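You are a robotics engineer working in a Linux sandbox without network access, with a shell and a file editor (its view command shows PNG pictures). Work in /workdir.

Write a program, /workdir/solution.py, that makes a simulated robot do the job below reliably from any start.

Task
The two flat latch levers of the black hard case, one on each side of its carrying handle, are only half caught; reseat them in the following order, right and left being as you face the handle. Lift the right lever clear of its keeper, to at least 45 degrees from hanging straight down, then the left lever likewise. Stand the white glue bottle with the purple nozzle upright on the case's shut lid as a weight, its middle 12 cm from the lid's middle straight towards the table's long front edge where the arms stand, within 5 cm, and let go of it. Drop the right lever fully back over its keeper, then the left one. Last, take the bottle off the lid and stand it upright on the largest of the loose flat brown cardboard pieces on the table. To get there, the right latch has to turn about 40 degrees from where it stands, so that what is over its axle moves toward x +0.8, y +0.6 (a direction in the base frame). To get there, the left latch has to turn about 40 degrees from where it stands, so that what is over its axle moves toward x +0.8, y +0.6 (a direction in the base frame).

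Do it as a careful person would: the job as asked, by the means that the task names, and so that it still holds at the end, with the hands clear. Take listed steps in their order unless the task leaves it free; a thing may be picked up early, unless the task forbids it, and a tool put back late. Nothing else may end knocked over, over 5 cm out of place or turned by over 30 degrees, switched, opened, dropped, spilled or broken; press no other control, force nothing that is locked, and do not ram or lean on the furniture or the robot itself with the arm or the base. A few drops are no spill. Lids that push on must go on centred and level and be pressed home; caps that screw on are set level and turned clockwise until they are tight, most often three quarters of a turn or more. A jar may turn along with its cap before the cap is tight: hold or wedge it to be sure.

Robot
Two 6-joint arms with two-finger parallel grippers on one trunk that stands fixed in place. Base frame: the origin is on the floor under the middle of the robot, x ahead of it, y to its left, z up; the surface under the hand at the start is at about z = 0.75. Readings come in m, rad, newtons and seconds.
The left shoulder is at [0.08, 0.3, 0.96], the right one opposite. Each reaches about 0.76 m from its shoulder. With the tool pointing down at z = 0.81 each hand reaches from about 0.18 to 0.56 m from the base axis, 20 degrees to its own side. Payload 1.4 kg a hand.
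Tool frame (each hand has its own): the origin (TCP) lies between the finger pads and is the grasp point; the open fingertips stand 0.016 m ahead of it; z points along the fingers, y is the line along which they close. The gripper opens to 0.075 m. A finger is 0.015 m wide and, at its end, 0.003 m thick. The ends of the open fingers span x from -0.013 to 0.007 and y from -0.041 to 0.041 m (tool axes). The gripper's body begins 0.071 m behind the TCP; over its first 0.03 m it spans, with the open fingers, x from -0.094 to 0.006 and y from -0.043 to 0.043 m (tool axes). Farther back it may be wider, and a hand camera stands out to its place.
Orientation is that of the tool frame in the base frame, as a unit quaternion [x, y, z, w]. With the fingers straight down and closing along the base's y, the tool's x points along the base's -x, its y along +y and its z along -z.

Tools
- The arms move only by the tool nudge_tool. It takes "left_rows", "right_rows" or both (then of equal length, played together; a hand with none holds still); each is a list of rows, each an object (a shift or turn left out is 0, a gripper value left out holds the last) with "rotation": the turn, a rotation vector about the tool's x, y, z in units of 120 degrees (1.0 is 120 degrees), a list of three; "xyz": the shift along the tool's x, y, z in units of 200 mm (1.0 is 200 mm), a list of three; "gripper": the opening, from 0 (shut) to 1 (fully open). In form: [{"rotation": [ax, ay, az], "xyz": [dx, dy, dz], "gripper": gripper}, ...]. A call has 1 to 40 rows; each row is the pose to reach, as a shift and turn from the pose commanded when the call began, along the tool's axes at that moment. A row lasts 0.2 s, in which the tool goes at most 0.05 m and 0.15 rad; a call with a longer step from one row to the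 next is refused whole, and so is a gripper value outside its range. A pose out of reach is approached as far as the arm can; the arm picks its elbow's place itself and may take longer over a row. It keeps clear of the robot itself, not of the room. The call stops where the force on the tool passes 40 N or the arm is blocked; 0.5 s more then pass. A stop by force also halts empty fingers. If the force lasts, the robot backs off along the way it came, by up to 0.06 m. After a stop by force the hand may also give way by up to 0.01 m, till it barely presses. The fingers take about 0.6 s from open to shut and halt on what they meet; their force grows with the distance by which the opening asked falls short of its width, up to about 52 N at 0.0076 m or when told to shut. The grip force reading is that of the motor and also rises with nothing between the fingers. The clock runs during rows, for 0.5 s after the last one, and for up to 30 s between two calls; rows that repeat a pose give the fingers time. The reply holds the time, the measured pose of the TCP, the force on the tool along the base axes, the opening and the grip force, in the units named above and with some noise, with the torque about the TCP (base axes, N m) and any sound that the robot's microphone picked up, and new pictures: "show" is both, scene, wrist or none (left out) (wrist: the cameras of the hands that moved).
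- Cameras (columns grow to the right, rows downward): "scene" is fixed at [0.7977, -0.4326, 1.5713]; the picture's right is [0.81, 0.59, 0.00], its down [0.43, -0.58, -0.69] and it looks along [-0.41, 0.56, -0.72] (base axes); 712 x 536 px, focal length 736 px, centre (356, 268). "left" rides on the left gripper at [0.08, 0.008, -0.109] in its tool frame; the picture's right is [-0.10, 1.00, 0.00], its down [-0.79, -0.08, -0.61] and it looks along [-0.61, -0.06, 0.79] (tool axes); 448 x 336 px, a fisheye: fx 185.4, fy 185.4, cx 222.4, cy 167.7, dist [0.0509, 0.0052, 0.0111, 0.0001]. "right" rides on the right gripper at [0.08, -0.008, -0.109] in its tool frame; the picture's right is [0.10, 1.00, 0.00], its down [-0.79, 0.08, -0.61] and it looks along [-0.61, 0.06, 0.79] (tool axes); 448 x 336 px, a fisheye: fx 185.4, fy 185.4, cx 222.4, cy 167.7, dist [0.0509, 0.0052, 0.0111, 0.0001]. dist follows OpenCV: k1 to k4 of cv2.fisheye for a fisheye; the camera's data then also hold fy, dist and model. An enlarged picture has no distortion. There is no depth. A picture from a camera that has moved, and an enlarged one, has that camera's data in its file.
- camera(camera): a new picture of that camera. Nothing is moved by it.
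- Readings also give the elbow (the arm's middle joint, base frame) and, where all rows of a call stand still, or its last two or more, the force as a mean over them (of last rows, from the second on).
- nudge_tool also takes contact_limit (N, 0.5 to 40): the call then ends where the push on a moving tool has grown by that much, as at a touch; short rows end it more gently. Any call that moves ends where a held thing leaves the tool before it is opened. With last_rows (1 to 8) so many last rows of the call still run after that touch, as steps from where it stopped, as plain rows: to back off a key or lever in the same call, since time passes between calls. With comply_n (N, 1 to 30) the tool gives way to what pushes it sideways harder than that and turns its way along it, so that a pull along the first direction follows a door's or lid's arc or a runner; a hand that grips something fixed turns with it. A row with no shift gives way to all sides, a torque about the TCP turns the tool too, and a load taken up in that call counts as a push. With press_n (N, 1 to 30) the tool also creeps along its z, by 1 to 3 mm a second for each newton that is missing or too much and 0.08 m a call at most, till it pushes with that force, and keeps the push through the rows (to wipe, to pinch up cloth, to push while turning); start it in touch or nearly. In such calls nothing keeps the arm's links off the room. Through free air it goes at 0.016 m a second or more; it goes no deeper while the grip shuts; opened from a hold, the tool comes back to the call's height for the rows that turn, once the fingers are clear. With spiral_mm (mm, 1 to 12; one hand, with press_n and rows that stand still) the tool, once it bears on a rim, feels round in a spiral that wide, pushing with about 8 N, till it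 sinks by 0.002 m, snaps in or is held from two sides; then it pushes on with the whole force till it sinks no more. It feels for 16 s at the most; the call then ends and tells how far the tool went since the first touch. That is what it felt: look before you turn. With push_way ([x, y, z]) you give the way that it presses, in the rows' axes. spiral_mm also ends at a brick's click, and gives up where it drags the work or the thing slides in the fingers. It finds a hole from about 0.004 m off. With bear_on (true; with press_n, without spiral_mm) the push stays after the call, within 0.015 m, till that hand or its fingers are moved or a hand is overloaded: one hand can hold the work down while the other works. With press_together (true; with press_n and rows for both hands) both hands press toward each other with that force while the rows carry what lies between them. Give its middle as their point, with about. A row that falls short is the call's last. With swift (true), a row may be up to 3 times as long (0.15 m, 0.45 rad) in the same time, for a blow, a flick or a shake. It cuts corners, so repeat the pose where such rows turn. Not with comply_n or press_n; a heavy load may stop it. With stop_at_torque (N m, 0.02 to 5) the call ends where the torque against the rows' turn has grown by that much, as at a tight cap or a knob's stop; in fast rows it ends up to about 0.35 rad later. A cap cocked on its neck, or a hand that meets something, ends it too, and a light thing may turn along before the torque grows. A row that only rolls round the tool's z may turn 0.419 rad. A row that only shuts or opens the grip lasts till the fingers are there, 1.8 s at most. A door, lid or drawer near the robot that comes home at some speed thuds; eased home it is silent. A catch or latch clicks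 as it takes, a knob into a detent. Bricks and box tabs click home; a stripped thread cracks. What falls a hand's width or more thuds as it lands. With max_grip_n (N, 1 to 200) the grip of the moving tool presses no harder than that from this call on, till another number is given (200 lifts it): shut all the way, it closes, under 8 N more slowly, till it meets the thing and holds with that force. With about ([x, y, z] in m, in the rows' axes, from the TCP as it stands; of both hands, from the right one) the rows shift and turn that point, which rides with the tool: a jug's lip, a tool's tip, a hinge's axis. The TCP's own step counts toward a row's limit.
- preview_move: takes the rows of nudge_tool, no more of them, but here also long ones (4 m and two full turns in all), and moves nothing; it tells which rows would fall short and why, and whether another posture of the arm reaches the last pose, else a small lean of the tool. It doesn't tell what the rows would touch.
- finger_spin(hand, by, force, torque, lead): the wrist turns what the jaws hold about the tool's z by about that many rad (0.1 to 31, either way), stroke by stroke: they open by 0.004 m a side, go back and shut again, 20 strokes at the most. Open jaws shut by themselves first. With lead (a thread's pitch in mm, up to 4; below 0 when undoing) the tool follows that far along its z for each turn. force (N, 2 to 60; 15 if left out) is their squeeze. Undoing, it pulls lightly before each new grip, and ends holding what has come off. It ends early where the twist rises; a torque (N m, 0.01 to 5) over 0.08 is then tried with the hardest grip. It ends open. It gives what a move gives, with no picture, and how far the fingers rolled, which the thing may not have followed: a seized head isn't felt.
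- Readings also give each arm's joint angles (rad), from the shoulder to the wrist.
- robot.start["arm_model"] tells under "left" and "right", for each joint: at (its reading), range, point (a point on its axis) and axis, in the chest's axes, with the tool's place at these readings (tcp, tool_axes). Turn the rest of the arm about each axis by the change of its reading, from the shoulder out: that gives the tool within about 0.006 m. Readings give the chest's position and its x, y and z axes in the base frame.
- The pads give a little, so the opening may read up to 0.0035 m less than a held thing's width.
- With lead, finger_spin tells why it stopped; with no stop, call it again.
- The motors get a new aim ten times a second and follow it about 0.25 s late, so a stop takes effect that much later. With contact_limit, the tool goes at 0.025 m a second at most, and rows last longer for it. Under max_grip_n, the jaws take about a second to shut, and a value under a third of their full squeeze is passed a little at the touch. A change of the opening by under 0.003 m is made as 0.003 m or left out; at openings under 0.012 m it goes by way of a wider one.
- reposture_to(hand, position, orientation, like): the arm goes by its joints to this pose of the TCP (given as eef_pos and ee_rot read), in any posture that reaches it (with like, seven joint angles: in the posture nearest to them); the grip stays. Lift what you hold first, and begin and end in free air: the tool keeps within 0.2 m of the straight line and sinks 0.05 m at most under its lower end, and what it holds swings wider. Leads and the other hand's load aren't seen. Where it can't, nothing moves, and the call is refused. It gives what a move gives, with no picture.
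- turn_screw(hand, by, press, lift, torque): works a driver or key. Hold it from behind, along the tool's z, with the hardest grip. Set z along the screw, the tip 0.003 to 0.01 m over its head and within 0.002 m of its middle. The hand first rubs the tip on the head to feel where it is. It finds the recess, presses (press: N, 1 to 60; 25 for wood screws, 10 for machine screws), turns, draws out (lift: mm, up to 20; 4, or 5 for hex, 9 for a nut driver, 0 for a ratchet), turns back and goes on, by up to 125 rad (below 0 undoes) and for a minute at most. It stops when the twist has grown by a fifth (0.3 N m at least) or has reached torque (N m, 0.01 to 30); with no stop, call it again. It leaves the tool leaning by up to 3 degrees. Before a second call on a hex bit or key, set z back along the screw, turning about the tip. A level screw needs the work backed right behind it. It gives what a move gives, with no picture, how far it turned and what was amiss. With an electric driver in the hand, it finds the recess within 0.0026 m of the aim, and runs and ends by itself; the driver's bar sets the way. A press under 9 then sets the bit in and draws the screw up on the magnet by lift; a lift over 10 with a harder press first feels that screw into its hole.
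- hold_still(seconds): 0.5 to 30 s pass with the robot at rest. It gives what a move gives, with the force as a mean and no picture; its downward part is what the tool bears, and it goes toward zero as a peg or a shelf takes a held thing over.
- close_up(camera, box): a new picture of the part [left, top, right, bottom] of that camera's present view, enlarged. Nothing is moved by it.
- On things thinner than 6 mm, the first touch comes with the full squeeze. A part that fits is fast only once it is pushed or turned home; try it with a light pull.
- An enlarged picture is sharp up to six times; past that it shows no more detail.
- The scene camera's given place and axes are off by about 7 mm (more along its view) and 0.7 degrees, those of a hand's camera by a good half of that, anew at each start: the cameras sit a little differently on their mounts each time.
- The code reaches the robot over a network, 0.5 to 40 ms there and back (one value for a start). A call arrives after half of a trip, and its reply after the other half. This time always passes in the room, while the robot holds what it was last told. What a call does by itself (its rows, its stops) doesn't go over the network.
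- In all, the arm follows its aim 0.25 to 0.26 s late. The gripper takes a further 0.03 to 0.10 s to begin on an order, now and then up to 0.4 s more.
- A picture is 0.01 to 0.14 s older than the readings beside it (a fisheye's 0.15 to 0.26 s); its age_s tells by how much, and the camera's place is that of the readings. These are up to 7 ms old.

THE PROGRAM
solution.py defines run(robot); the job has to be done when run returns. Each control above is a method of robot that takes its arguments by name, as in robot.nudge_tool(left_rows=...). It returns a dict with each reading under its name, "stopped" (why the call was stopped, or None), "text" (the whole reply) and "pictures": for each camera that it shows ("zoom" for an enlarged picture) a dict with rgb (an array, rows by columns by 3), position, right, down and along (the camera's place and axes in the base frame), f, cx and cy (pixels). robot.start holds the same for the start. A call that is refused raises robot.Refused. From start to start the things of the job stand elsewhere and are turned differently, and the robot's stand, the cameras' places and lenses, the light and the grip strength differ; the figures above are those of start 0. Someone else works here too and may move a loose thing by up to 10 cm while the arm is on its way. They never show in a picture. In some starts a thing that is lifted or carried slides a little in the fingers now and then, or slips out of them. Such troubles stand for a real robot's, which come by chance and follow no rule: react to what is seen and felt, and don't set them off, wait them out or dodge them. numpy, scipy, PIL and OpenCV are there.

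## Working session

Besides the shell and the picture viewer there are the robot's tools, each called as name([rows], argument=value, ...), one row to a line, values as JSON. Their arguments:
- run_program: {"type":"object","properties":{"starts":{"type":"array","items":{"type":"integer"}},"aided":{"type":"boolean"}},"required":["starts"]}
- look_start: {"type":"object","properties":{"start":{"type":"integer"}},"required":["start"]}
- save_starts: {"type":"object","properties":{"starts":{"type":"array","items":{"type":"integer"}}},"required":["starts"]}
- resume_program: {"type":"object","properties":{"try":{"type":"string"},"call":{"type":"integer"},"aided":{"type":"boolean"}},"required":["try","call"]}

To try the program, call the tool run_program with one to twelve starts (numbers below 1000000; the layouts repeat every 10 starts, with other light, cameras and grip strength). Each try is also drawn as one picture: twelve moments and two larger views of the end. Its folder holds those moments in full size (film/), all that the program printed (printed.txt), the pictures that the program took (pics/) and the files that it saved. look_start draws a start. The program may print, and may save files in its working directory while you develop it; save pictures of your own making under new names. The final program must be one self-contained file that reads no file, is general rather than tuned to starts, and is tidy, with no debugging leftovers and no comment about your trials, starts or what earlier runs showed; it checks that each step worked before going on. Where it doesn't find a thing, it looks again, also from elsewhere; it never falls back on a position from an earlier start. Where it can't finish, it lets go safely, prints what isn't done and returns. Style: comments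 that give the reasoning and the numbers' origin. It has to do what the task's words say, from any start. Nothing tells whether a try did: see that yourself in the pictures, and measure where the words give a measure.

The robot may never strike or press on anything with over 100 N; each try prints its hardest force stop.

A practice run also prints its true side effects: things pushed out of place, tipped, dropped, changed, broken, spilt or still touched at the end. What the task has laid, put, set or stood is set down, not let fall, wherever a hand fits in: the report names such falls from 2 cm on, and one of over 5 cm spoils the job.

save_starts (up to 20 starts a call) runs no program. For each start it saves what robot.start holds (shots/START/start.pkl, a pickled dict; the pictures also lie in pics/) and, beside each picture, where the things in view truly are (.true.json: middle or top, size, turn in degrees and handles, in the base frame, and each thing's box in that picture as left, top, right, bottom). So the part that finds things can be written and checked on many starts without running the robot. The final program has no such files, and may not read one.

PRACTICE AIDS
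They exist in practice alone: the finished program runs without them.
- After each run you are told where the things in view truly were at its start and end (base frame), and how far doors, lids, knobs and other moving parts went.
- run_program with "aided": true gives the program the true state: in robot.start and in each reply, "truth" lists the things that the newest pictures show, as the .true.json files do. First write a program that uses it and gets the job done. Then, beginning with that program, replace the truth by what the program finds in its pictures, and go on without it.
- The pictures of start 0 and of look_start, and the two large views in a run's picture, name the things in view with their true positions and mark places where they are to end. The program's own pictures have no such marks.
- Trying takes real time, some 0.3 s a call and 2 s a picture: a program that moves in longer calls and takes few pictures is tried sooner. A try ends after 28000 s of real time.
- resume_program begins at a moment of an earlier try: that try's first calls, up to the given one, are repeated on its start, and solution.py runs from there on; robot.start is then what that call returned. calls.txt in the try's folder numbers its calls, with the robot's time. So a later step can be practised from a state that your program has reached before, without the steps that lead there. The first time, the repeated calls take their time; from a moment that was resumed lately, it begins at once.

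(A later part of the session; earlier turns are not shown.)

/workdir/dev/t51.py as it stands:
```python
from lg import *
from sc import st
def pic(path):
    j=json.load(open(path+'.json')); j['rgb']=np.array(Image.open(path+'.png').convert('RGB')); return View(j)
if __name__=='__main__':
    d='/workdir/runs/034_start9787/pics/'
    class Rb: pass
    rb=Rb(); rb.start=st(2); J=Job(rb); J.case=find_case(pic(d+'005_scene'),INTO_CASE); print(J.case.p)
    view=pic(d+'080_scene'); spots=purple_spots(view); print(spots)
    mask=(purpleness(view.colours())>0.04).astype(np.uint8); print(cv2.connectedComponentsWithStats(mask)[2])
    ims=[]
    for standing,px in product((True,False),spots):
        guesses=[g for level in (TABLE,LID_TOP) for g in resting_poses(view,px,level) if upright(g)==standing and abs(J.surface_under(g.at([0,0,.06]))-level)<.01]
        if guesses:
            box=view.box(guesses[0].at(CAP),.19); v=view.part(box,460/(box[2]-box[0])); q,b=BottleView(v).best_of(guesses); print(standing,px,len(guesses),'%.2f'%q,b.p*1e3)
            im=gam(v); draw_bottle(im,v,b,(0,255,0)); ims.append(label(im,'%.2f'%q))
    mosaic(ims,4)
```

View /workdir/runs/035_start12020/film.png

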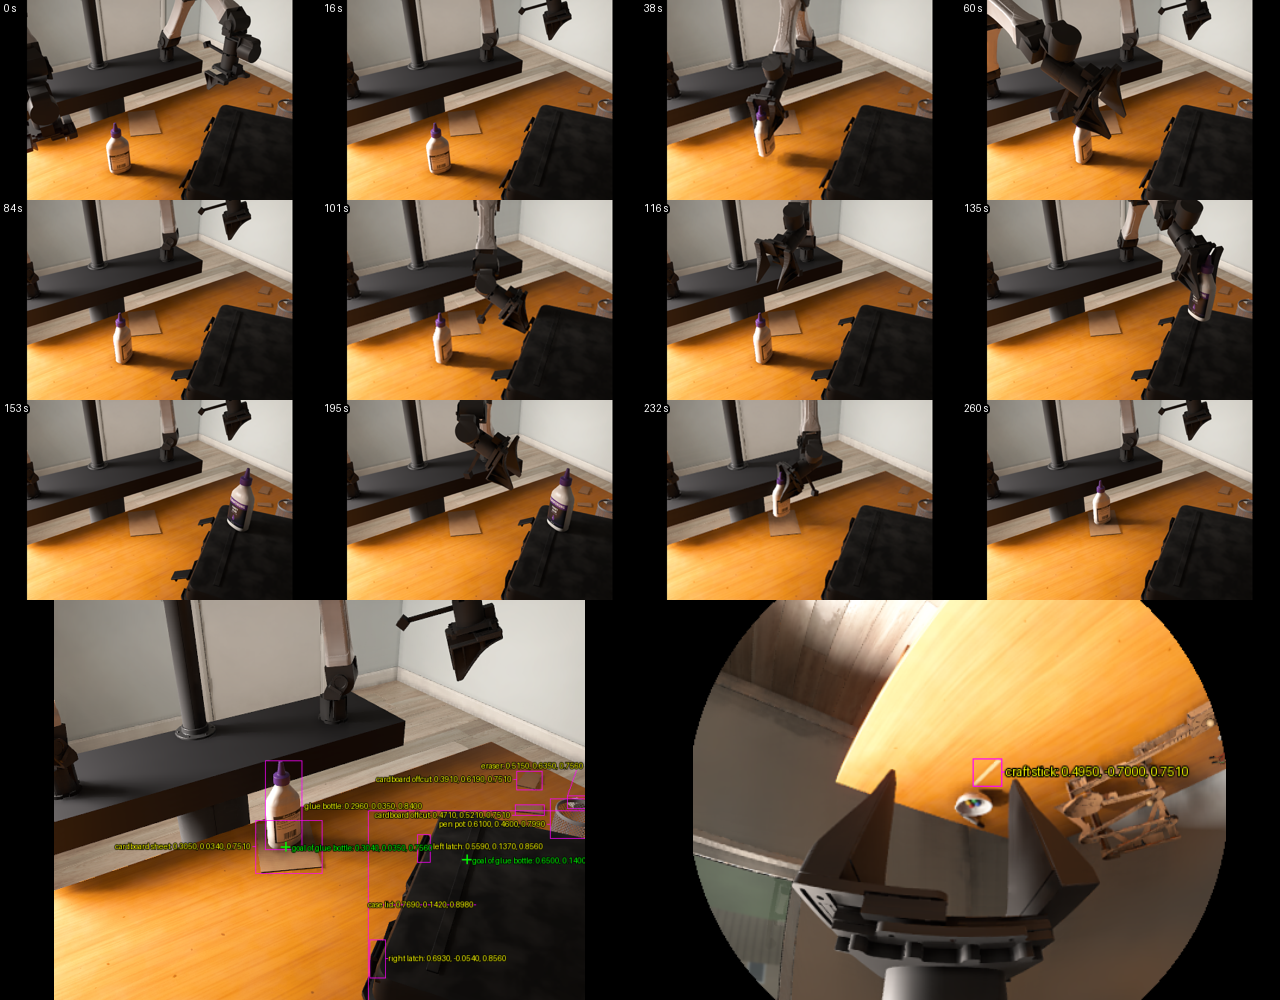

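run_program(starts=[230450,341561,452672,563783,674894,785905,896016,907127,118238,229349,330451,441565])

```text
start 230450: the program ran to its end; ended at 203 s after 123 calls; force stops 0; side effects: none; picture: runs/036_start230450/film.png
truly, at the start (base frame, m): right latch middle [0.686, -0.058, 0.86], turned to 19.6 degrees (shut 0.0, open 70.0); left latch middle [0.553, 0.132, 0.86], turned to 19.6 degrees (shut 0.0, open 70.0); glue bottle middle [0.47, -0.139, 0.837], turned -101.0 degrees; case lid middle [0.769, 0.142, 0.898], turned to 0.4 degrees (shut 0.0, open 112.0); cardboard sheet middle [0.305, 0.034, 0.751], turned 157.0 degrees; pencil middle [0.48, 0.34, 0.754], turned -70.0 degrees; cardboard offcut middle [0.471, 0.521, 0.751], turned -130.0 degrees; pen pot middle [0.61, 0.46, 0.799], turned -90.0 degrees; cardboard offcut middle [0.391, 0.619, 0.751], turned -65.0 degrees; carrying handle middle [0.627, 0.042, 0.793], turned to 0.0 degrees (shut 0.0, open 90.0); wooden ball middle [0.724, -0.192, 0.778], turned -90.0 degrees; eraser middle [0.515, 0.635, 0.756], turned -105.0 degrees; mug middle [0.63, 0.62, 0.797], turned 40.0 degrees; case computer middle [0.771, 0.143, 0.806], turned -55.0 degrees; wooden ball middle [0.805, -0.407, 0.86], turned 89.0 degrees; craft stick middle [0.495, -0.7, 0.751], turned -78.0 degrees
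truly, at the end (base frame, m): right latch middle [0.693, -0.054, 0.856], turned to -0.0 degrees (shut 0.0, open 70.0); left latch middle [0.559, 0.137, 0.856], turned to -0.0 degrees (shut 0.0, open 70.0); glue bottle middle [0.304, 0.028, 0.84], turned -93.0 degrees; case lid middle [0.769, 0.142, 0.898], turned to 0.2 degrees (shut 0.0, open 112.0); cardboard sheet middle [0.305, 0.034, 0.751], turned 157.0 degrees; pencil middle [0.48, 0.34, 0.754], turned -70.0 degrees; craft stick middle [0.495, -0.7, 0.751], turned -78.0 degrees
truly, parts that move: right latch turns from 0 (shut) to 70 (open) degrees: 19.6 at the start, -0 to 58.1 on the way, -0 at the end; left latch turns from 0 (shut) to 70 (open) degrees: 19.6 at the start, -0 to 60.3 on the way, -0 at the end; case lid turns from 0 (shut) to 112 (open) degrees: 0.4 at the start, 0.1 to 0.5 on the way, 0.2 at the end; carrying handle turns from 0 (shut) to 90 (open) degrees: 0 at the start, 0 to 0 on the way, -0 at the end
The job is done.

start 341561: the program ran to its end; ended at 242 s after 148 calls; force stops 0; side effects: none; picture: runs/036_start341561/film.png
truly, at the start (base frame, m): right latch middle [0.736, -0.008, 0.86], turned to 19.6 degrees (shut 0.0, open 70.0); left latch middle [0.603, 0.182, 0.86], turned to 19.6 degrees (shut 0.0, open 70.0); glue bottle middle [0.513, -0.086, 0.837], turned -48.0 degrees; case lid middle [0.819, 0.192, 0.898], turned to 0.4 degrees (shut 0.0, open 112.0); cardboard sheet middle [0.37, 0.197, 0.751], turned -70.0 degrees; pencil middle [0.53, 0.39, 0.754], turned -70.0 degrees; cardboard offcut middle [0.521, 0.571, 0.751], turned -130.0 degrees; pen pot middle [0.66, 0.51, 0.799], turned -90.0 degrees; carrying handle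 middle [0.677, 0.092, 0.793], turned to 0.0 degrees (shut 0.0, open 90.0); cardboard offcut middle [0.441, 0.669, 0.751], turned -65.0 degrees; craft stick middle [0.545, -0.65, 0.751], turned -78.0 degrees; wooden ball middle [0.774, -0.142, 0.778], turned -90.0 degrees; eraser middle [0.565, 0.685, 0.756], turned -105.0 degrees; case computer middle [0.821, 0.193, 0.806], turned -55.0 degrees
truly, at the end (base frame, m): right latch middle [0.742, -0.004, 0.856], turned to 0.0 degrees (shut 0.0, open 70.0); left latch middle [0.609, 0.187, 0.856], turned to 0.0 degrees (shut 0.0, open 70.0); glue bottle middle [0.37, 0.197, 0.84], turned -62.0 degrees; case lid middle [0.819, 0.192, 0.898], turned to 0.2 degrees (shut 0.0, open 112.0); cardboard sheet middle [0.37, 0.197, 0.751], turned -70.0 degrees; cardboard offcut middle [0.441, 0.669, 0.751], turned -65.0 degrees; cardboard offcut middle [0.521, 0.571, 0.751], turned -130.0 degrees; pencil middle [0.53, 0.39, 0.754], turned -70.0 degrees; craft stick middle [0.545, -0.65, 0.751], turned -78.0 degrees
truly, parts that move: right latch turns from 0 (shut) to 70 (open) degrees: 19.6 at the start, -0 to 54.7 on the way, 0 at the end; left latch turns from 0 (shut) to 70 (open) degrees: 19.6 at the start, -0 to 60.1 on the way, 0 at the end; case lid turns from 0 (shut) to 112 (open) degrees: 0.4 at the start, 0.1 to 0.5 on the way, 0.2 at the end; carrying handle turns from 0 (shut) to 90 (open) degrees: 0 at the start, 0 to 0 on the way, -0 at the end
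The job is done.

start 452672: the program ran to its end; ended at 199 s after 132 calls; force stops 0; side effects: none; picture: runs/036_start452672/film.png
truly, at the start (base frame, m): right latch middle [0.686, -0.058, 0.86], turned to 19.6 degrees (shut 0.0, open 70.0); left latch middle [0.553, 0.132, 0.86], turned to 19.6 degrees (shut 0.0, open 70.0); glue bottle middle [0.478, -0.051, 0.837], turned -91.0 degrees; case lid middle [0.769, 0.142, 0.898], turned to 0.4 degrees (shut 0.0, open 112.0); cardboard sheet middle [0.36, 0.166, 0.751], turned -25.0 degrees; pencil middle [0.48, 0.34, 0.754], turned -70.0 degrees; cardboard offcut middle [0.471, 0.521, 0.751], turned -130.0 degrees; pen pot middle [0.61, 0.46, 0.799], turned -90.0 degrees; cardboard offcut middle [0.391, 0.619, 0.751], turned -65.0 degrees; carrying handle middle [0.627, 0.042, 0.793], turned to 0.0 degrees (shut 0.0, open 90.0); wooden ball middle [0.724, -0.192, 0.778], turned -90.0 degrees; eraser middle [0.515, 0.635, 0.756], turned -105.0 degrees; mug middle [0.63, 0.62, 0.797], turned 40.0 degrees; case computer middle [0.771, 0.143, 0.806], turned -55.0 degrees; wooden ball middle [0.805, -0.407, 0.86], turned 89.0 degrees; craft stick middle [0.495, -0.7, 0.751], turned -78.0 degrees
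truly, at the end (base frame, m): right latch middle [0.693, -0.054, 0.856], turned to 0.0 degrees (shut 0.0, open 70.0); left latch middle [0.559, 0.137, 0.856], turned to 0.0 degrees (shut 0.0, open 70.0); glue bottle middle [0.367, 0.168, 0.84], turned -64.0 degrees; case lid middle [0.769, 0.142, 0.898], turned to 0.2 degrees (shut 0.0, open 112.0); cardboard sheet middle [0.36, 0.166, 0.751], turned -25.0 degrees; cardboard offcut middle [0.391, 0.619, 0.751], turned -65.0 degrees; cardboard offcut middle [0.471, 0.521, 0.751], turned -130.0 degrees; pencil middle [0.48, 0.34, 0.754], turned -70.0 degrees; eraser middle [0.515, 0.635, 0.756], turned -105.0 degrees; craft stick middle [0.495, -0.7, 0.751], turned -78.0 degrees; pen pot middle [0.61, 0.46, 0.799], turned -90.0 degrees; mug middle [0.63, 0.62, 0.797], turned 40.0 degrees
truly, parts that move: right latch turns from 0 (shut) to 70 (open) degrees: 19.6 at the start, -0 to 61 on the way, 0 at the end; left latch turns from 0 (shut) to 70 (open) degrees: 19.6 at the start, -0 to 63.9 on the way, 0 at the end; case lid turns from 0 (shut) to 112 (open) degrees: 0.4 at the start, 0 to 0.5 on the way, 0.2 at the end; carrying handle turns from 0 (shut) to 90 (open) degrees: 0 at the start, 0 to 0 on the way, -0 at the end
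The job is done.

start 563783: the program ran to its end; ended at 198 s after 128 calls; force stops 0; side effects: none; picture: runs/036_start563783/film.png
truly, at the start (base frame, m): right latch middle [0.686, -0.058, 0.86], turned to 19.6 degrees (shut 0.0, open 70.0); left latch middle [0.553, 0.132, 0.86], turned to 19.6 degrees (shut 0.0, open 70.0); glue bottle middle [0.466, -0.081, 0.837], turned 88.0 degrees; case lid middle [0.769, 0.142, 0.898], turned to 0.4 degrees (shut 0.0, open 112.0); cardboard sheet middle [0.407, 0.131, 0.751], turned -1.0 degrees; pencil middle [0.48, 0.34, 0.754], turned -70.0 degrees; cardboard offcut middle [0.471, 0.521, 0.751], turned -130.0 degrees; pen pot middle [0.61, 0.46, 0.799], turned -90.0 degrees; cardboard offcut middle [0.391, 0.619, 0.751], turned -65.0 degrees; carrying handle middle [0.627, 0.042, 0.793], turned to 0.0 degrees (shut 0.0, open 90.0); wooden ball middle [0.724, -0.192, 0.778], turned -90.0 degrees; eraser middle [0.515, 0.635, 0.756], turned -105.0 degrees; mug middle [0.63, 0.62, 0.797], turned 40.0 degrees; case computer middle [0.771, 0.143, 0.806], turned -55.0 degrees; wooden ball middle [0.805, -0.407, 0.86], turned 89.0 degrees; craft stick middle [0.495, -0.7, 0.751], turned -78.0 degrees
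truly, at the end (base frame, m): right latch middle [0.693, -0.054, 0.856], turned to 0.0 degrees (shut 0.0, open 70.0); left latch middle [0.559, 0.137, 0.856], turned to -0.0 degrees (shut 0.0, open 70.0); glue bottle middle [0.417, 0.131, 0.84], turned 120.0 degrees; case lid middle [0.769, 0.142, 0.898], turned to 0.2 degrees (shut 0.0, open 112.0); cardboard sheet middle [0.407, 0.131, 0.751], turned -1.0 degrees; cardboard offcut middle [0.391, 0.619, 0.751], turned -65.0 degrees; cardboard offcut middle [0.471, 0.521, 0.751], turned -130.0 degrees; pencil middle [0.48, 0.34, 0.754], turned -70.0 degrees; eraser middle [0.515, 0.635, 0.756], turned -105.0 degrees; craft stick middle [0.495, -0.7, 0.751], turned -78.0 degrees; pen pot middle [0.61, 0.46, 0.799], turned -90.0 degrees; mug middle [0.63, 0.62, 0.797], turned 40.0 degrees
truly, parts that move: right latch turns from 0 (shut) to 70 (open) degrees: 19.6 at the start, -0 to 53.8 on the way, 0 at the end; left latch turns from 0 (shut) to 70 (open) degrees: 19.6 at the start, -0 to 57.7 on the way, -0 at the end; case lid turns from 0 (shut) to 112 (open) degrees: 0.4 at the start, 0.1 to 0.5 on the way, 0.2 at the end; carrying handle turns from 0 (shut) to 90 (open) degrees: 0 at the start, 0 to 0 on the way, -0 at the end
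The job is done.

start 674894: the program ran to its end; ended at 201 s after 126 calls; force stops 0; side effects: none; picture: runs/036_start674894/film.png
truly, at the start (base frame, m): right latch middle [0.686, -0.058, 0.86], turned to 19.6 degrees (shut 0.0, open 70.0); left latch middle [0.553, 0.132, 0.86], turned to 19.6 degrees (shut 0.0, open 70.0); glue bottle middle [0.47, -0.12, 0.837], turned -90.0 degrees; case lid middle [0.769, 0.142, 0.898], turned to 0.4 degrees (shut 0.0, open 112.0); cardboard sheet middle [0.377, 0.081, 0.751], turned -127.0 degrees; pencil middle [0.48, 0.34, 0.754], turned -70.0 degrees; cardboard offcut middle [0.471, 0.521, 0.751], turned -130.0 degrees; pen pot middle [0.61, 0.46, 0.799], turned -90.0 degrees; cardboard offcut middle [0.391, 0.619, 0.751], turned -65.0 degrees; carrying handle middle [0.627, 0.042, 0.793], turned to 0.0 degrees (shut 0.0, open 90.0); wooden ball middle [0.724, -0.192, 0.778], turned -90.0 degrees; eraser middle [0.515, 0.635, 0.756], turned -105.0 degrees; mug middle [0.63, 0.62, 0.797], turned 40.0 degrees; case computer middle [0.771, 0.143, 0.806], turned -55.0 degrees; wooden ball middle [0.805, -0.407, 0.86], turned 89.0 degrees; craft stick middle [0.495, -0.7, 0.751], turned -78.0 degrees
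truly, at the end (base frame, m): right latch middle [0.693, -0.054, 0.856], turned to 0.0 degrees (shut 0.0, open 70.0); left latch middle [0.559, 0.137, 0.856], turned to 0.0 degrees (shut 0.0, open 70.0); glue bottle middle [0.381, 0.081, 0.84], turned -71.0 degrees; case lid middle [0.769, 0.142, 0.898], turned to 0.2 degrees (shut 0.0, open 112.0); cardboard sheet middle [0.377, 0.081, 0.751], turned -127.0 degrees; cardboard offcut middle [0.391, 0.619, 0.751], turned -65.0 degrees; cardboard offcut middle [0.471, 0.521, 0.751], turned -130.0 degrees; pencil middle [0.48, 0.34, 0.754], turned -70.0 degrees; eraser middle [0.515, 0.635, 0.756], turned -105.0 degrees; craft stick middle [0.495, -0.7, 0.751], turned -78.0 degrees; pen pot middle [0.61, 0.46, 0.799], turned -90.0 degrees
truly, parts that move: right latch turns from 0 (shut) to 70 (open) degrees: 19.6 at the start, -0 to 62.5 on the way, 0 at the end; left latch turns from 0 (shut) to 70 (open) degrees: 19.6 at the start, -0 to 59.1 on the way, 0 at the end; case lid turns from 0 (shut) to 112 (open) degrees: 0.4 at the start, 0.1 to 0.5 on the way, 0.2 at the end; carrying handle turns from 0 (shut) to 90 (open) degrees: 0 at the start, 0 to 0 on the way, -0 at the end
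The job is done.

start 785905: the program ran to its end; ended at 197 s after 122 calls; force stops 0; side effects: none; picture: runs/036_start785905/film.png
truly, at the start (base frame, m): right latch middle [0.686, -0.108, 0.86], turned to 19.6 degrees (shut 0.0, open 70.0); left latch middle [0.553, 0.082, 0.86], turned to 19.6 degrees (shut 0.0, open 70.0); glue bottle middle [0.463, -0.164, 0.837], turned -168.0 degrees; case lid middle [0.769, 0.092, 0.898], turned to 0.4 degrees (shut 0.0, open 112.0); cardboard sheet middle [0.321, -0.047, 0.751], turned -54.0 degrees; pencil middle [0.48, 0.29, 0.754], turned -70.0 degrees; cardboard offcut middle [0.471, 0.471, 0.751], turned -130.0 degrees; pen pot middle [0.61, 0.41, 0.799], turned -90.0 degrees; cardboard offcut middle [0.391, 0.569, 0.751], turned -65.0 degrees; eraser middle [0.515, 0.585, 0.756], turned -105.0 degrees; wooden ball middle [0.724, -0.242, 0.778], turned -90.0 degrees; mug middle [0.63, 0.57, 0.797], turned 40.0 degrees; carrying handle middle [0.627, -0.008, 0.793], turned to 0.0 degrees (shut 0.0, open 90.0); wooden ball middle [0.805, -0.457, 0.86], turned 89.0 degrees; case computer middle [0.771, 0.093, 0.806], turned -55.0 degrees
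truly, at the end (base frame, m): right latch middle [0.693, -0.104, 0.856], turned to -0.0 degrees (shut 0.0, open 70.0); left latch middle [0.559, 0.087, 0.856], turned to -0.0 degrees (shut 0.0, open 70.0); glue bottle middle [0.321, -0.05, 0.84], turned 113.0 degrees; case lid middle [0.769, 0.092, 0.898], turned to 0.2 degrees (shut 0.0, open 112.0); cardboard sheet middle [0.321, -0.047, 0.751], turned -54.0 degrees; cardboard offcut middle [0.391, 0.569, 0.751], turned -65.0 degrees; cardboard offcut middle [0.471, 0.471, 0.751], turned -130.0 degrees; eraser middle [0.515, 0.585, 0.756], turned -105.0 degrees; pencil middle [0.48, 0.29, 0.754], turned -70.0 degrees; pen pot middle [0.61, 0.41, 0.799], turned -90.0 degrees; craft stick middle [0.495, -0.75, 0.751], turned -78.0 degrees; mug middle [0.63, 0.57, 0.797], turned 40.0 degrees
truly, parts that move: right latch turns from 0 (shut) to 70 (open) degrees: 19.6 at the start, -0 to 55.7 on the way, -0 at the end; left latch turns from 0 (shut) to 70 (open) degrees: 19.6 at the start, -0 to 55.8 on the way, -0 at the end; case lid turns from 0 (shut) to 112 (open) degrees: 0.4 at the start, 0 to 0.5 on the way, 0.2 at the end; carrying handle turns from 0 (shut) to 90 (open) degrees: 0 at the start, 0 to 0 on the way, -0 at the end
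The job is done.

start 896016: the program ran to its end; ended at 205 s after 126 calls; force stops 0; side effects: none; picture: runs/036_start896016/film.png
truly, at the start (base frame, m): right latch middle [0.686, -0.058, 0.86], turned to 19.6 degrees (shut 0.0, open 70.0); left latch middle [0.553, 0.132, 0.86], turned to 19.6 degrees (shut 0.0, open 70.0); glue bottle middle [0.47, -0.12, 0.837], turned -90.0 degrees; case lid middle [0.769, 0.142, 0.898], turned to 0.4 degrees (shut 0.0, open 112.0); cardboard sheet middle [0.288, 0.067, 0.751], turned -136.0 degrees; pencil middle [0.48, 0.34, 0.754], turned -70.0 degrees; cardboard offcut middle [0.471, 0.521, 0.751], turned -130.0 degrees; pen pot middle [0.61, 0.46, 0.799], turned -90.0 degrees; cardboard offcut middle [0.391, 0.619, 0.751], turned -65.0 degrees; carrying handle middle [0.627, 0.042, 0.793], turned to 0.0 degrees (shut 0.0, open 90.0); wooden ball middle [0.724, -0.192, 0.778], turned -90.0 degrees; eraser middle [0.515, 0.635, 0.756], turned -105.0 degrees; mug middle [0.63, 0.62, 0.797], turned 40.0 degrees; case computer middle [0.771, 0.143, 0.806], turned -55.0 degrees; wooden ball middle [0.805, -0.407, 0.86], turned 89.0 degrees; craft stick middle [0.495, -0.7, 0.751], turned -78.0 degrees
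truly, at the end (base frame, m): right latch middle [0.693, -0.054, 0.856], turned to -0.0 degrees (shut 0.0, open 70.0); left latch middle [0.559, 0.137, 0.856], turned to -0.0 degrees (shut 0.0, open 70.0); glue bottle middle [0.287, 0.066, 0.84], turned -89.0 degrees; case lid middle [0.769, 0.142, 0.898], turned to 0.2 degrees (shut 0.0, open 112.0); cardboard sheet middle [0.288, 0.067, 0.751], turned -136.0 degrees; cardboard offcut middle [0.391, 0.619, 0.751], turned -65.0 degrees; cardboard offcut middle [0.471, 0.521, 0.751], turned -130.0 degrees; pencil middle [0.48, 0.34, 0.754], turned -70.0 degrees; eraser middle [0.515, 0.635, 0.756], turned -105.0 degrees; craft stick middle [0.495, -0.7, 0.751], turned -78.0 degrees; pen pot middle [0.61, 0.46, 0.799], turned -90.0 degrees
truly, parts that move: right latch turns from 0 (shut) to 70 (open) degrees: 19.6 at the start, -0 to 56.4 on the way, -0 at the end; left latch turns from 0 (shut) to 70 (open) degrees: 19.6 at the start, -0 to 60.3 on the way, -0 at the end; case lid turns from 0 (shut) to 112 (open) degrees: 0.4 at the start, 0 to 0.5 on the way, 0.2 at the end; carrying handle turns from 0 (shut) to 90 (open) degrees: 0 at the start, 0 to 0 on the way, -0 at the end
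The job is done.

start 907127: the program ran to its end; ended at 215 s after 130 calls; force stops 0; side effects: none; picture: runs/036_start907127/film.png
truly, at the start (base frame, m): right latch middle [0.686, -0.058, 0.86], turned to 19.6 degrees (shut 0.0, open 70.0); left latch middle [0.553, 0.132, 0.86], turned to 19.6 degrees (shut 0.0, open 70.0); glue bottle middle [0.463, -0.125, 0.837], turned -83.0 degrees; case lid middle [0.769, 0.142, 0.898], turned to 0.4 degrees (shut 0.0, open 112.0); cardboard sheet middle [0.336, 0.129, 0.751], turned 157.0 degrees; pencil middle [0.48, 0.34, 0.754], turned -70.0 degrees; cardboard offcut middle [0.471, 0.521, 0.751], turned -130.0 degrees; pen pot middle [0.61, 0.46, 0.799], turned -90.0 degrees; cardboard offcut middle [0.391, 0.619, 0.751], turned -65.0 degrees; wooden ball middle [0.724, -0.192, 0.778], turned -90.0 degrees; carrying handle middle [0.627, 0.042, 0.793], turned to 0.0 degrees (shut 0.0, open 90.0); eraser middle [0.515, 0.635, 0.756], turned -105.0 degrees; mug middle [0.63, 0.62, 0.797], turned 40.0 degrees; case computer middle [0.771, 0.143, 0.806], turned -55.0 degrees; wooden ball middle [0.805, -0.407, 0.86], turned 89.0 degrees; craft stick middle [0.495, -0.7, 0.751], turned -78.0 degrees
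truly, at the end (base frame, m): right latch middle [0.693, -0.054, 0.856], turned to -0.0 degrees (shut 0.0, open 70.0); left latch middle [0.559, 0.137, 0.856], turned to -0.0 degrees (shut 0.0, open 70.0); glue bottle middle [0.339, 0.13, 0.84], turned -72.0 degrees; case lid middle [0.769, 0.142, 0.898], turned to 0.2 degrees (shut 0.0, open 112.0); cardboard sheet middle [0.336, 0.129, 0.751], turned 157.0 degrees; cardboard offcut middle [0.391, 0.619, 0.751], turned -65.0 degrees; cardboard offcut middle [0.471, 0.521, 0.751], turned -130.0 degrees; pencil middle [0.48, 0.34, 0.754], turned -70.0 degrees; eraser middle [0.515, 0.635, 0.756], turned -105.0 degrees; craft stick middle [0.495, -0.7, 0.751], turned -78.0 degrees; pen pot middle [0.61, 0.46, 0.799], turned -90.0 degrees; mug middle [0.63, 0.62, 0.797], turned 40.0 degrees
truly, parts that move: right latch turns from 0 (shut) to 70 (open) degrees: 19.6 at the start, -0 to 59.8 on the way, -0 at the end; left latch turns from 0 (shut) to 70 (open) degrees: 19.6 at the start, -0 to 58.5 on the way, -0 at the end; case lid turns from 0 (shut) to 112 (open) degrees: 0.4 at the start, 0.1 to 0.5 on the way, 0.2 at the end; carrying handle turns from 0 (shut) to 90 (open) degrees: 0 at the start, 0 to 0 on the way, -0 at the end
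The job is done.

start 118238: the program ran to its end; ended at 193 s after 122 calls; force stops 0; side effects: none; picture: runs/036_start118238/film.png
truly, at the start (base frame, m): right latch middle [0.686, -0.108, 0.86], turned to 19.6 degrees (shut 0.0, open 70.0); left latch middle [0.553, 0.082, 0.86], turned to 19.6 degrees (shut 0.0, open 70.0); glue bottle middle [0.472, -0.147, 0.837], turned 87.0 degrees; case lid middle [0.769, 0.092, 0.898], turned to 0.4 degrees (shut 0.0, open 112.0); cardboard sheet middle [0.304, 0.049, 0.751], turned -38.0 degrees; pencil middle [0.48, 0.29, 0.754], turned -70.0 degrees; cardboard offcut middle [0.471, 0.471, 0.751], turned -130.0 degrees; pen pot middle [0.61, 0.41, 0.799], turned -90.0 degrees; cardboard offcut middle [0.391, 0.569, 0.751], turned -65.0 degrees; eraser middle [0.515, 0.585, 0.756], turned -105.0 degrees; wooden ball middle [0.724, -0.242, 0.778], turned -90.0 degrees; mug middle [0.63, 0.57, 0.797], turned 40.0 degrees; carrying handle middle [0.627, -0.008, 0.793], turned to 0.0 degrees (shut 0.0, open 90.0); wooden ball middle [0.805, -0.457, 0.86], turned 89.0 degrees; case computer middle [0.771, 0.093, 0.806], turned -55.0 degrees
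truly, at the end (base frame, m): right latch middle [0.693, -0.104, 0.856], turned to 0.0 degrees (shut 0.0, open 70.0); left latch middle [0.559, 0.087, 0.856], turned to 0.0 degrees (shut 0.0, open 70.0); glue bottle middle [0.308, 0.045, 0.84], turned 99.0 degrees; case lid middle [0.769, 0.092, 0.898], turned to 0.2 degrees (shut 0.0, open 112.0); cardboard sheet middle [0.304, 0.049, 0.751], turned -38.0 degrees; cardboard offcut middle [0.391, 0.569, 0.751], turned -65.0 degrees; cardboard offcut middle [0.471, 0.471, 0.751], turned -130.0 degrees; eraser middle [0.515, 0.585, 0.756], turned -105.0 degrees; pencil middle [0.48, 0.29, 0.754], turned -70.0 degrees; pen pot middle [0.61, 0.41, 0.799], turned -90.0 degrees; craft stick middle [0.495, -0.75, 0.751], turned -78.0 degrees; mug middle [0.63, 0.57, 0.797], turned 40.0 degrees
truly, parts that move: right latch turns from 0 (shut) to 70 (open) degrees: 19.6 at the start, -0 to 59 on the way, 0 at the end; left latch turns from 0 (shut) to 70 (open) degrees: 19.6 at the start, -0 to 54.9 on the way, 0 at the end; case lid turns from 0 (shut) to 112 (open) degrees: 0.4 at the start, 0 to 0.5 on the way, 0.2 at the end; carrying handle turns from 0 (shut) to 90 (open) degrees: 0 at the start, 0 to 0 on the way, -0 at the end
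The job is done.

start 229349: the program ran to its end; ended at 196 s after 129 calls; force stops 0; side effects: none; picture: runs/036_start229349/film.png
truly, at the start (base frame, m): right latch middle [0.686, -0.108, 0.86], turned to 19.6 degrees (shut 0.0, open 70.0); left latch middle [0.553, 0.082, 0.86], turned to 19.6 degrees (shut 0.0, open 70.0); glue bottle middle [0.463, -0.113, 0.837], turned 84.0 degrees; case lid middle [0.769, 0.092, 0.898], turned to 0.4 degrees (shut 0.0, open 112.0); cardboard sheet middle [0.4, 0.072, 0.751], turned -56.0 degrees; pencil middle [0.48, 0.29, 0.754], turned -70.0 degrees; cardboard offcut middle [0.471, 0.471, 0.751], turned -130.0 degrees; pen pot middle [0.61, 0.41, 0.799], turned -90.0 degrees; cardboard offcut middle [0.391, 0.569, 0.751], turned -65.0 degrees; eraser middle [0.515, 0.585, 0.756], turned -105.0 degrees; wooden ball middle [0.724, -0.242, 0.778], turned -90.0 degrees; mug middle [0.63, 0.57, 0.797], turned 40.0 degrees; carrying handle middle [0.627, -0.008, 0.793], turned to 0.0 degrees (shut 0.0, open 90.0); case computer middle [0.771, 0.093, 0.806], turned -55.0 degrees; wooden ball middle [0.805, -0.457, 0.86], turned 89.0 degrees
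truly, at the end (base frame, m): right latch middle [0.693, -0.104, 0.856], turned to -0.0 degrees (shut 0.0, open 70.0); left latch middle [0.559, 0.087, 0.856], turned to -0.0 degrees (shut 0.0, open 70.0); glue bottle middle [0.406, 0.07, 0.84], turned 118.0 degrees; case lid middle [0.769, 0.092, 0.898], turned to 0.2 degrees (shut 0.0, open 112.0); cardboard sheet middle [0.4, 0.072, 0.751], turned -56.0 degrees; cardboard offcut middle [0.391, 0.569, 0.751], turned -65.0 degrees; cardboard offcut middle [0.471, 0.471, 0.751], turned -130.0 degrees; eraser middle [0.515, 0.585, 0.756], turned -105.0 degrees; pen pot middle [0.61, 0.41, 0.799], turned -90.0 degrees; craft stick middle [0.495, -0.75, 0.751], turned -78.0 degrees; mug middle [0.63, 0.57, 0.797], turned 40.0 degrees
truly, parts that move: right latch turns from 0 (shut) to 70 (open) degrees: 19.6 at the start, -0 to 58.9 on the way, -0 at the end; left latch turns from 0 (shut) to 70 (open) degrees: 19.6 at the start, -0 to 57.6 on the way, -0 at the end; case lid turns from 0 (shut) to 112 (open) degrees: 0.4 at the start, 0.1 to 0.5 on the way, 0.2 at the end; carrying handle turns from 0 (shut) to 90 (open) degrees: 0 at the start, 0 to 0 on the way, -0 at the end
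The job is done.

start 330451: the program ran to its end; ended at 242 s after 147 calls; force stops 0; side effects: none; picture: runs/036_start330451/film.png
truly, at the start (base frame, m): right latch middle [0.736, -0.008, 0.86], turned to 19.6 degrees (shut 0.0, open 70.0); left latch middle [0.603, 0.182, 0.86], turned to 19.6 degrees (shut 0.0, open 70.0); glue bottle middle [0.513, -0.086, 0.837], turned -48.0 degrees; case lid middle [0.819, 0.192, 0.898], turned to 0.4 degrees (shut 0.0, open 112.0); cardboard sheet middle [0.37, 0.197, 0.751], turned -70.0 degrees; pencil middle [0.53, 0.39, 0.754], turned -70.0 degrees; cardboard offcut middle [0.521, 0.571, 0.751], turned -130.0 degrees; pen pot middle [0.66, 0.51, 0.799], turned -90.0 degrees; carrying handle middle [0.677, 0.092, 0.793], turned to 0.0 degrees (shut 0.0, open 90.0); cardboard offcut middle [0.441, 0.669, 0.751], turned -65.0 degrees; craft stick middle [0.545, -0.65, 0.751], turned -78.0 degrees; wooden ball middle [0.774, -0.142, 0.778], turned -90.0 degrees; eraser middle [0.565, 0.685, 0.756], turned -105.0 degrees; case computer middle [0.821, 0.193, 0.806], turned -55.0 degrees
truly, at the end (base frame, m): right latch middle [0.743, -0.004, 0.856], turned to -0.0 degrees (shut 0.0, open 70.0); left latch middle [0.609, 0.187, 0.856], turned to -0.0 degrees (shut 0.0, open 70.0); glue bottle middle [0.381, 0.201, 0.84], turned -63.0 degrees; case lid middle [0.819, 0.192, 0.898], turned to 0.2 degrees (shut 0.0, open 112.0); cardboard sheet middle [0.37, 0.197, 0.751], turned -70.0 degrees; cardboard offcut middle [0.441, 0.669, 0.751], turned -65.0 degrees; cardboard offcut middle [0.521, 0.571, 0.751], turned -130.0 degrees; pencil middle [0.53, 0.39, 0.754], turned -70.0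 degrees; craft stick middle [0.545, -0.65, 0.751], turned -78.0 degrees
truly, parts that move: right latch turns from 0 (shut) to 70 (open) degrees: 19.6 at the start, 0 to 56.5 on the way, -0 at the end; left latch turns from 0 (shut) to 70 (open) degrees: 19.6 at the start, -0 to 56.1 on the way, -0 at the end; case lid turns from 0 (shut) to 112 (open) degrees: 0.4 at the start, 0.2 to 0.5 on the way, 0.2 at the end; carrying handle turns from 0 (shut) to 90 (open) degrees: 0 at the start, 0 to 0 on the way, -0 at the end
The job is done.

start 441565: the program ran to its end; ended at 255 s after 164 calls; force stops 0; side effects: none; picture: runs/036_start441565/film.png
truly, at the start (base frame, m): right latch middle [0.686, -0.108, 0.86], turned to 19.6 degrees (shut 0.0, open 70.0); left latch middle [0.553, 0.082, 0.86], turned to 19.6 degrees (shut 0.0, open 70.0); glue bottle middle [0.463, -0.164, 0.837], turned -168.0 degrees; case lid middle [0.769, 0.092, 0.898], turned to 0.4 degrees (shut 0.0, open 112.0); cardboard sheet middle [0.321, -0.047, 0.751], turned -54.0 degrees; pencil middle [0.48, 0.29, 0.754], turned -70.0 degrees; cardboard offcut middle [0.471, 0.471, 0.751], turned -130.0 degrees; pen pot middle [0.61, 0.41, 0.799], turned -90.0 degrees; cardboard offcut middle [0.391, 0.569, 0.751], turned -65.0 degrees; eraser middle [0.515, 0.585, 0.756], turned -105.0 degrees; wooden ball middle [0.724, -0.242, 0.778], turned -90.0 degrees; mug middle [0.63, 0.57, 0.797], turned 40.0 degrees; carrying handle middle [0.627, -0.008, 0.793], turned to 0.0 degrees (shut 0.0, open 90.0); case computer middle [0.771, 0.093, 0.806], turned -55.0 degrees; wooden ball middle [0.805, -0.457, 0.86], turned 89.0 degrees
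truly, at the end (base frame, m): right latch middle [0.693, -0.104, 0.856], turned to -0.0 degrees (shut 0.0, open 70.0); left latch middle [0.559, 0.087, 0.856], turned to -0.0 degrees (shut 0.0, open 70.0); glue bottle middle [0.32, -0.049, 0.84], turned 100.0 degrees; case lid middle [0.769, 0.092, 0.898], turned to 0.2 degrees (shut 0.0, open 112.0); cardboard sheet middle [0.321, -0.047, 0.751], turned -54.0 degrees; cardboard offcut middle [0.391, 0.569, 0.751], turned -65.0 degrees; cardboard offcut middle [0.471, 0.471, 0.751], turned -130.0 degrees; eraser middle [0.515, 0.585, 0.756], turned -105.0 degrees; pencil middle [0.48, 0.29, 0.754], turned -70.0 degrees; pen pot middle [0.61, 0.41, 0.799], turned -90.0 degrees; craft stick middle [0.495, -0.75, 0.751], turned -78.0 degrees; mug middle [0.63, 0.57, 0.797], turned 40.0 degrees
truly, parts that move: right latch turns from 0 (shut) to 70 (open) degrees: 19.6 at the start, -0 to 57.2 on the way, -0 at the end; left latch turns from 0 (shut) to 70 (open) degrees: 19.6 at the start, -0 to 57.8 on the way, -0 at the end; case lid turns from 0 (shut) to 112 (open) degrees: 0.4 at the start, 0 to 0.5 on the way, 0.2 at the end; carrying handle turns from 0 (shut) to 90 (open) degrees: 0 at the start, 0 to 0 on the way, -0 at the end
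Setback in 'stand the bottle on the lid': stopped in row 7 (left hand): the held thing left the tool
The job is done.
```

View /workdir/runs/036_start441565/film.png

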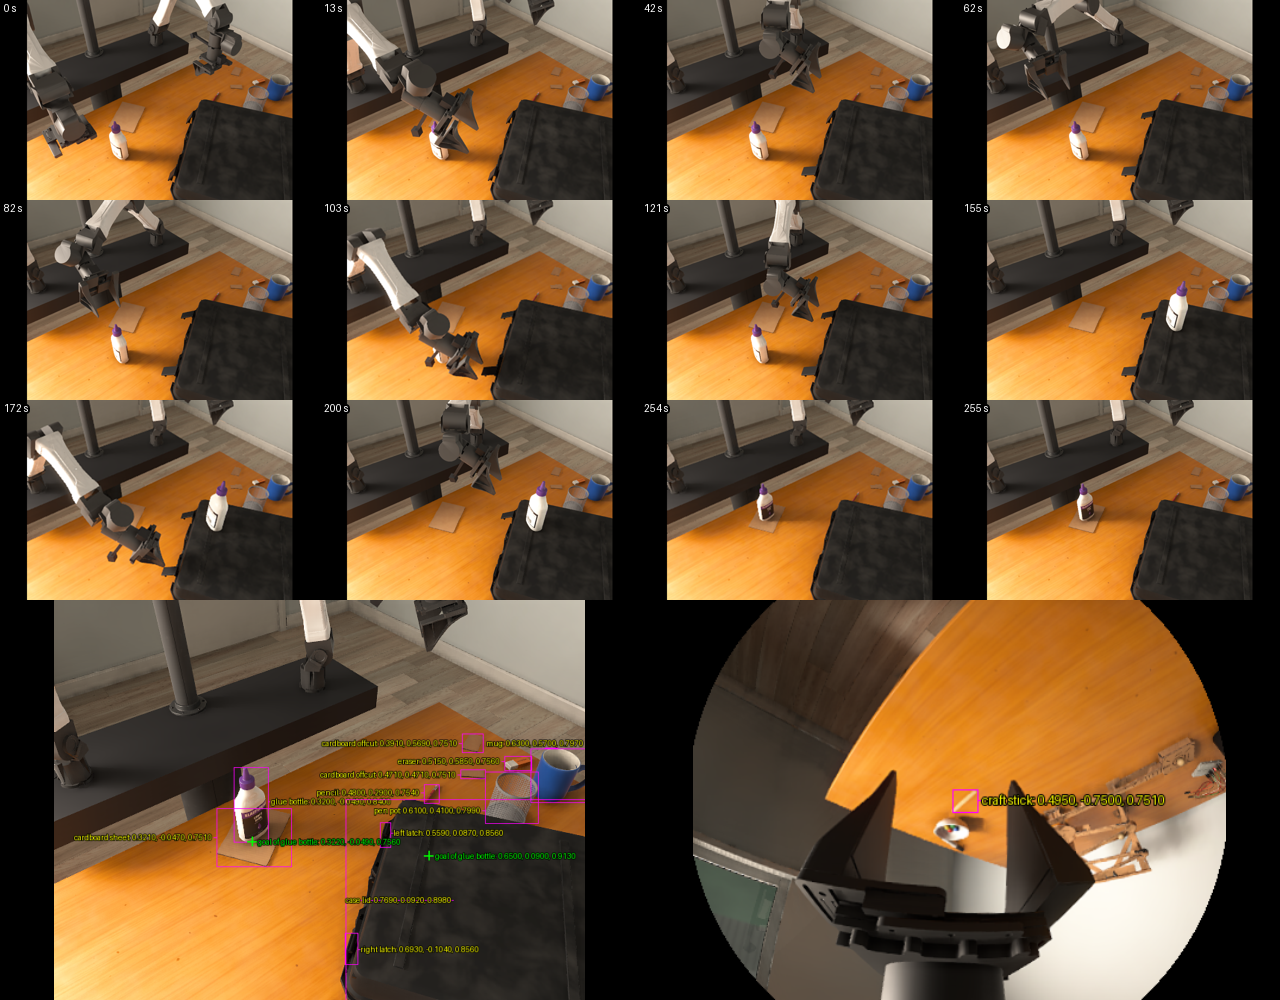

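```bash
cd /workdir/dev; python3 lidcheck.py 036; sed -n '60,100p' ../runs/036_start441565/calls.txt | tr '\n' ';' | cut -c1-1500; ls ../runs/036_start441565/pics | grep png | tr '\n' ' '
```

```text
118238 camera error at bottle [ 9.1 13. ] at case [2.7 6.9] | lid miss mm [1. 4.] 4 norm 4
229349 camera error at bottle [-2.4  0.5] at case [-11.2   1. ] | lid miss mm [-2.  1.] 5 norm 2
230450 camera error at bottle [10.1 10. ] at case [4.9 9.4] | lid miss mm [-1.  1.] 5 norm 1
330451 camera error at bottle [6.1 3.6] at case [0.3 4.3] | lid miss mm [-5. -5.] 4 norm 7
341561 camera error at bottle [22.1 -3.8] at case [ 14.2 -10.7] | lid miss mm [1. 1.] 4 norm 2
441565 camera error at bottle [ 19.5 -14.6] at case [ 15.2 -13.4] | lid miss mm [ 5. -7.] 5 norm 9
452672 camera error at bottle [1.  8.4] at case [-11.9  10.7] | lid miss mm [-3.  4.] 5 norm 5
563783 camera error at bottle [2.  0.1] at case [-0.1  2.4] | lid miss mm [-3. -0.] 4 norm 3
674894 camera error at bottle [1.9 3.5] at case [-2.7  5.1] | lid miss mm [ 4. -3.] 5 norm 5
785905 camera error at bottle [-6.6 14.5] at case [-6.9 20.5] | lid miss mm [0. 0.] 4 norm 0
896016 camera error at bottle [2.5 3.6] at case [-0.6  1.7] | lid miss mm [1. 0.] 4 norm 1
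907127 camera error at bottle [3.5 5.5] at case [11.3 11.8] | lid miss mm [ 3. -6.] 4 norm 7
60 81.6 s camera;61 82.1 s close_up;62 90.3 s nudge_tool;63 91.1 s reposture_to;64 91.1 s camera;65 91.4 s camera;66 96.9 s nudge_tool;67 96.9 s camera;68 97.5 s close_up;69 100.1 s nudge_tool;70 100.1 s close_up;71 102.0 s nudge_tool;72 102.7 s nudge_tool;73 103.4 s nudge_tool;74 103.5 s close_up;75 105.0 s nudge_tool;76 106.0 s nudge_tool;77 112.1 s nudge_tool;78 112.1 s camera;79 117.8 s nudge_tool;80 117.8 s camera;81 120.1 s nudge_tool;82 120.1 s close_up;83 120.8 s camera;84 125.2 s nudge_tool;85 125.2 s camera;86 127.5 s nudge_tool;87 127.5 s camera;88 129.8 s nudge_tool;89 129.8 s camera;90 132.2 s nudge_tool;91 134.4 s nudge_tool;92 135.9 s nudge_tool;93 141.0 s nudge_tool;94 141.0 s camera;95 141.3 s close_up;96 143.0 s nudge_tool;97 144.3 s nudge_tool;98 145.2 s nudge_tool;99 146.3 s nudge_tool;100 147.1 s nudge_tool;
000_left.png 000_right.png 000_scene.png 001_zoom.png 003_zoom.png 005_scene.png 006_zoom.png 009_zoom.png 010_scene.png 012_scene.png 013_zoom.png 015_zoom.png 019_zoom.png 029_zoom.png 032_scene.png 035_scene.png 037_zoom.png 039_zoom.png 050_zoom.png 051_scene.png 053_scene.png 055_left.png 057_left.png 070_scene.png 071_zoom.png 075_scene.png 076_scene.png 079_scene.png 080_zoom.png 082_zoom.png 087_zoom.png 092_scene.png 094_scene.png 096_zoom.png 097_scene.png 099_scene.png 101_left.png 103_left.png 110_scene.png 111_zoom.png 121_scene.png 122_zoom.png 123_scene.png 124_scene.png 126_scene.png 128_zoom.png 146_zoom.png 147_scene.png 149_scene.png 151_scene.png 153_zoom.png 162_zoom.png 163_scene.png 165_scene.png 167_left.png 169_left.png 175_scene.png 176_zoom.png 185_scene.png 186_zoom.png 
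```

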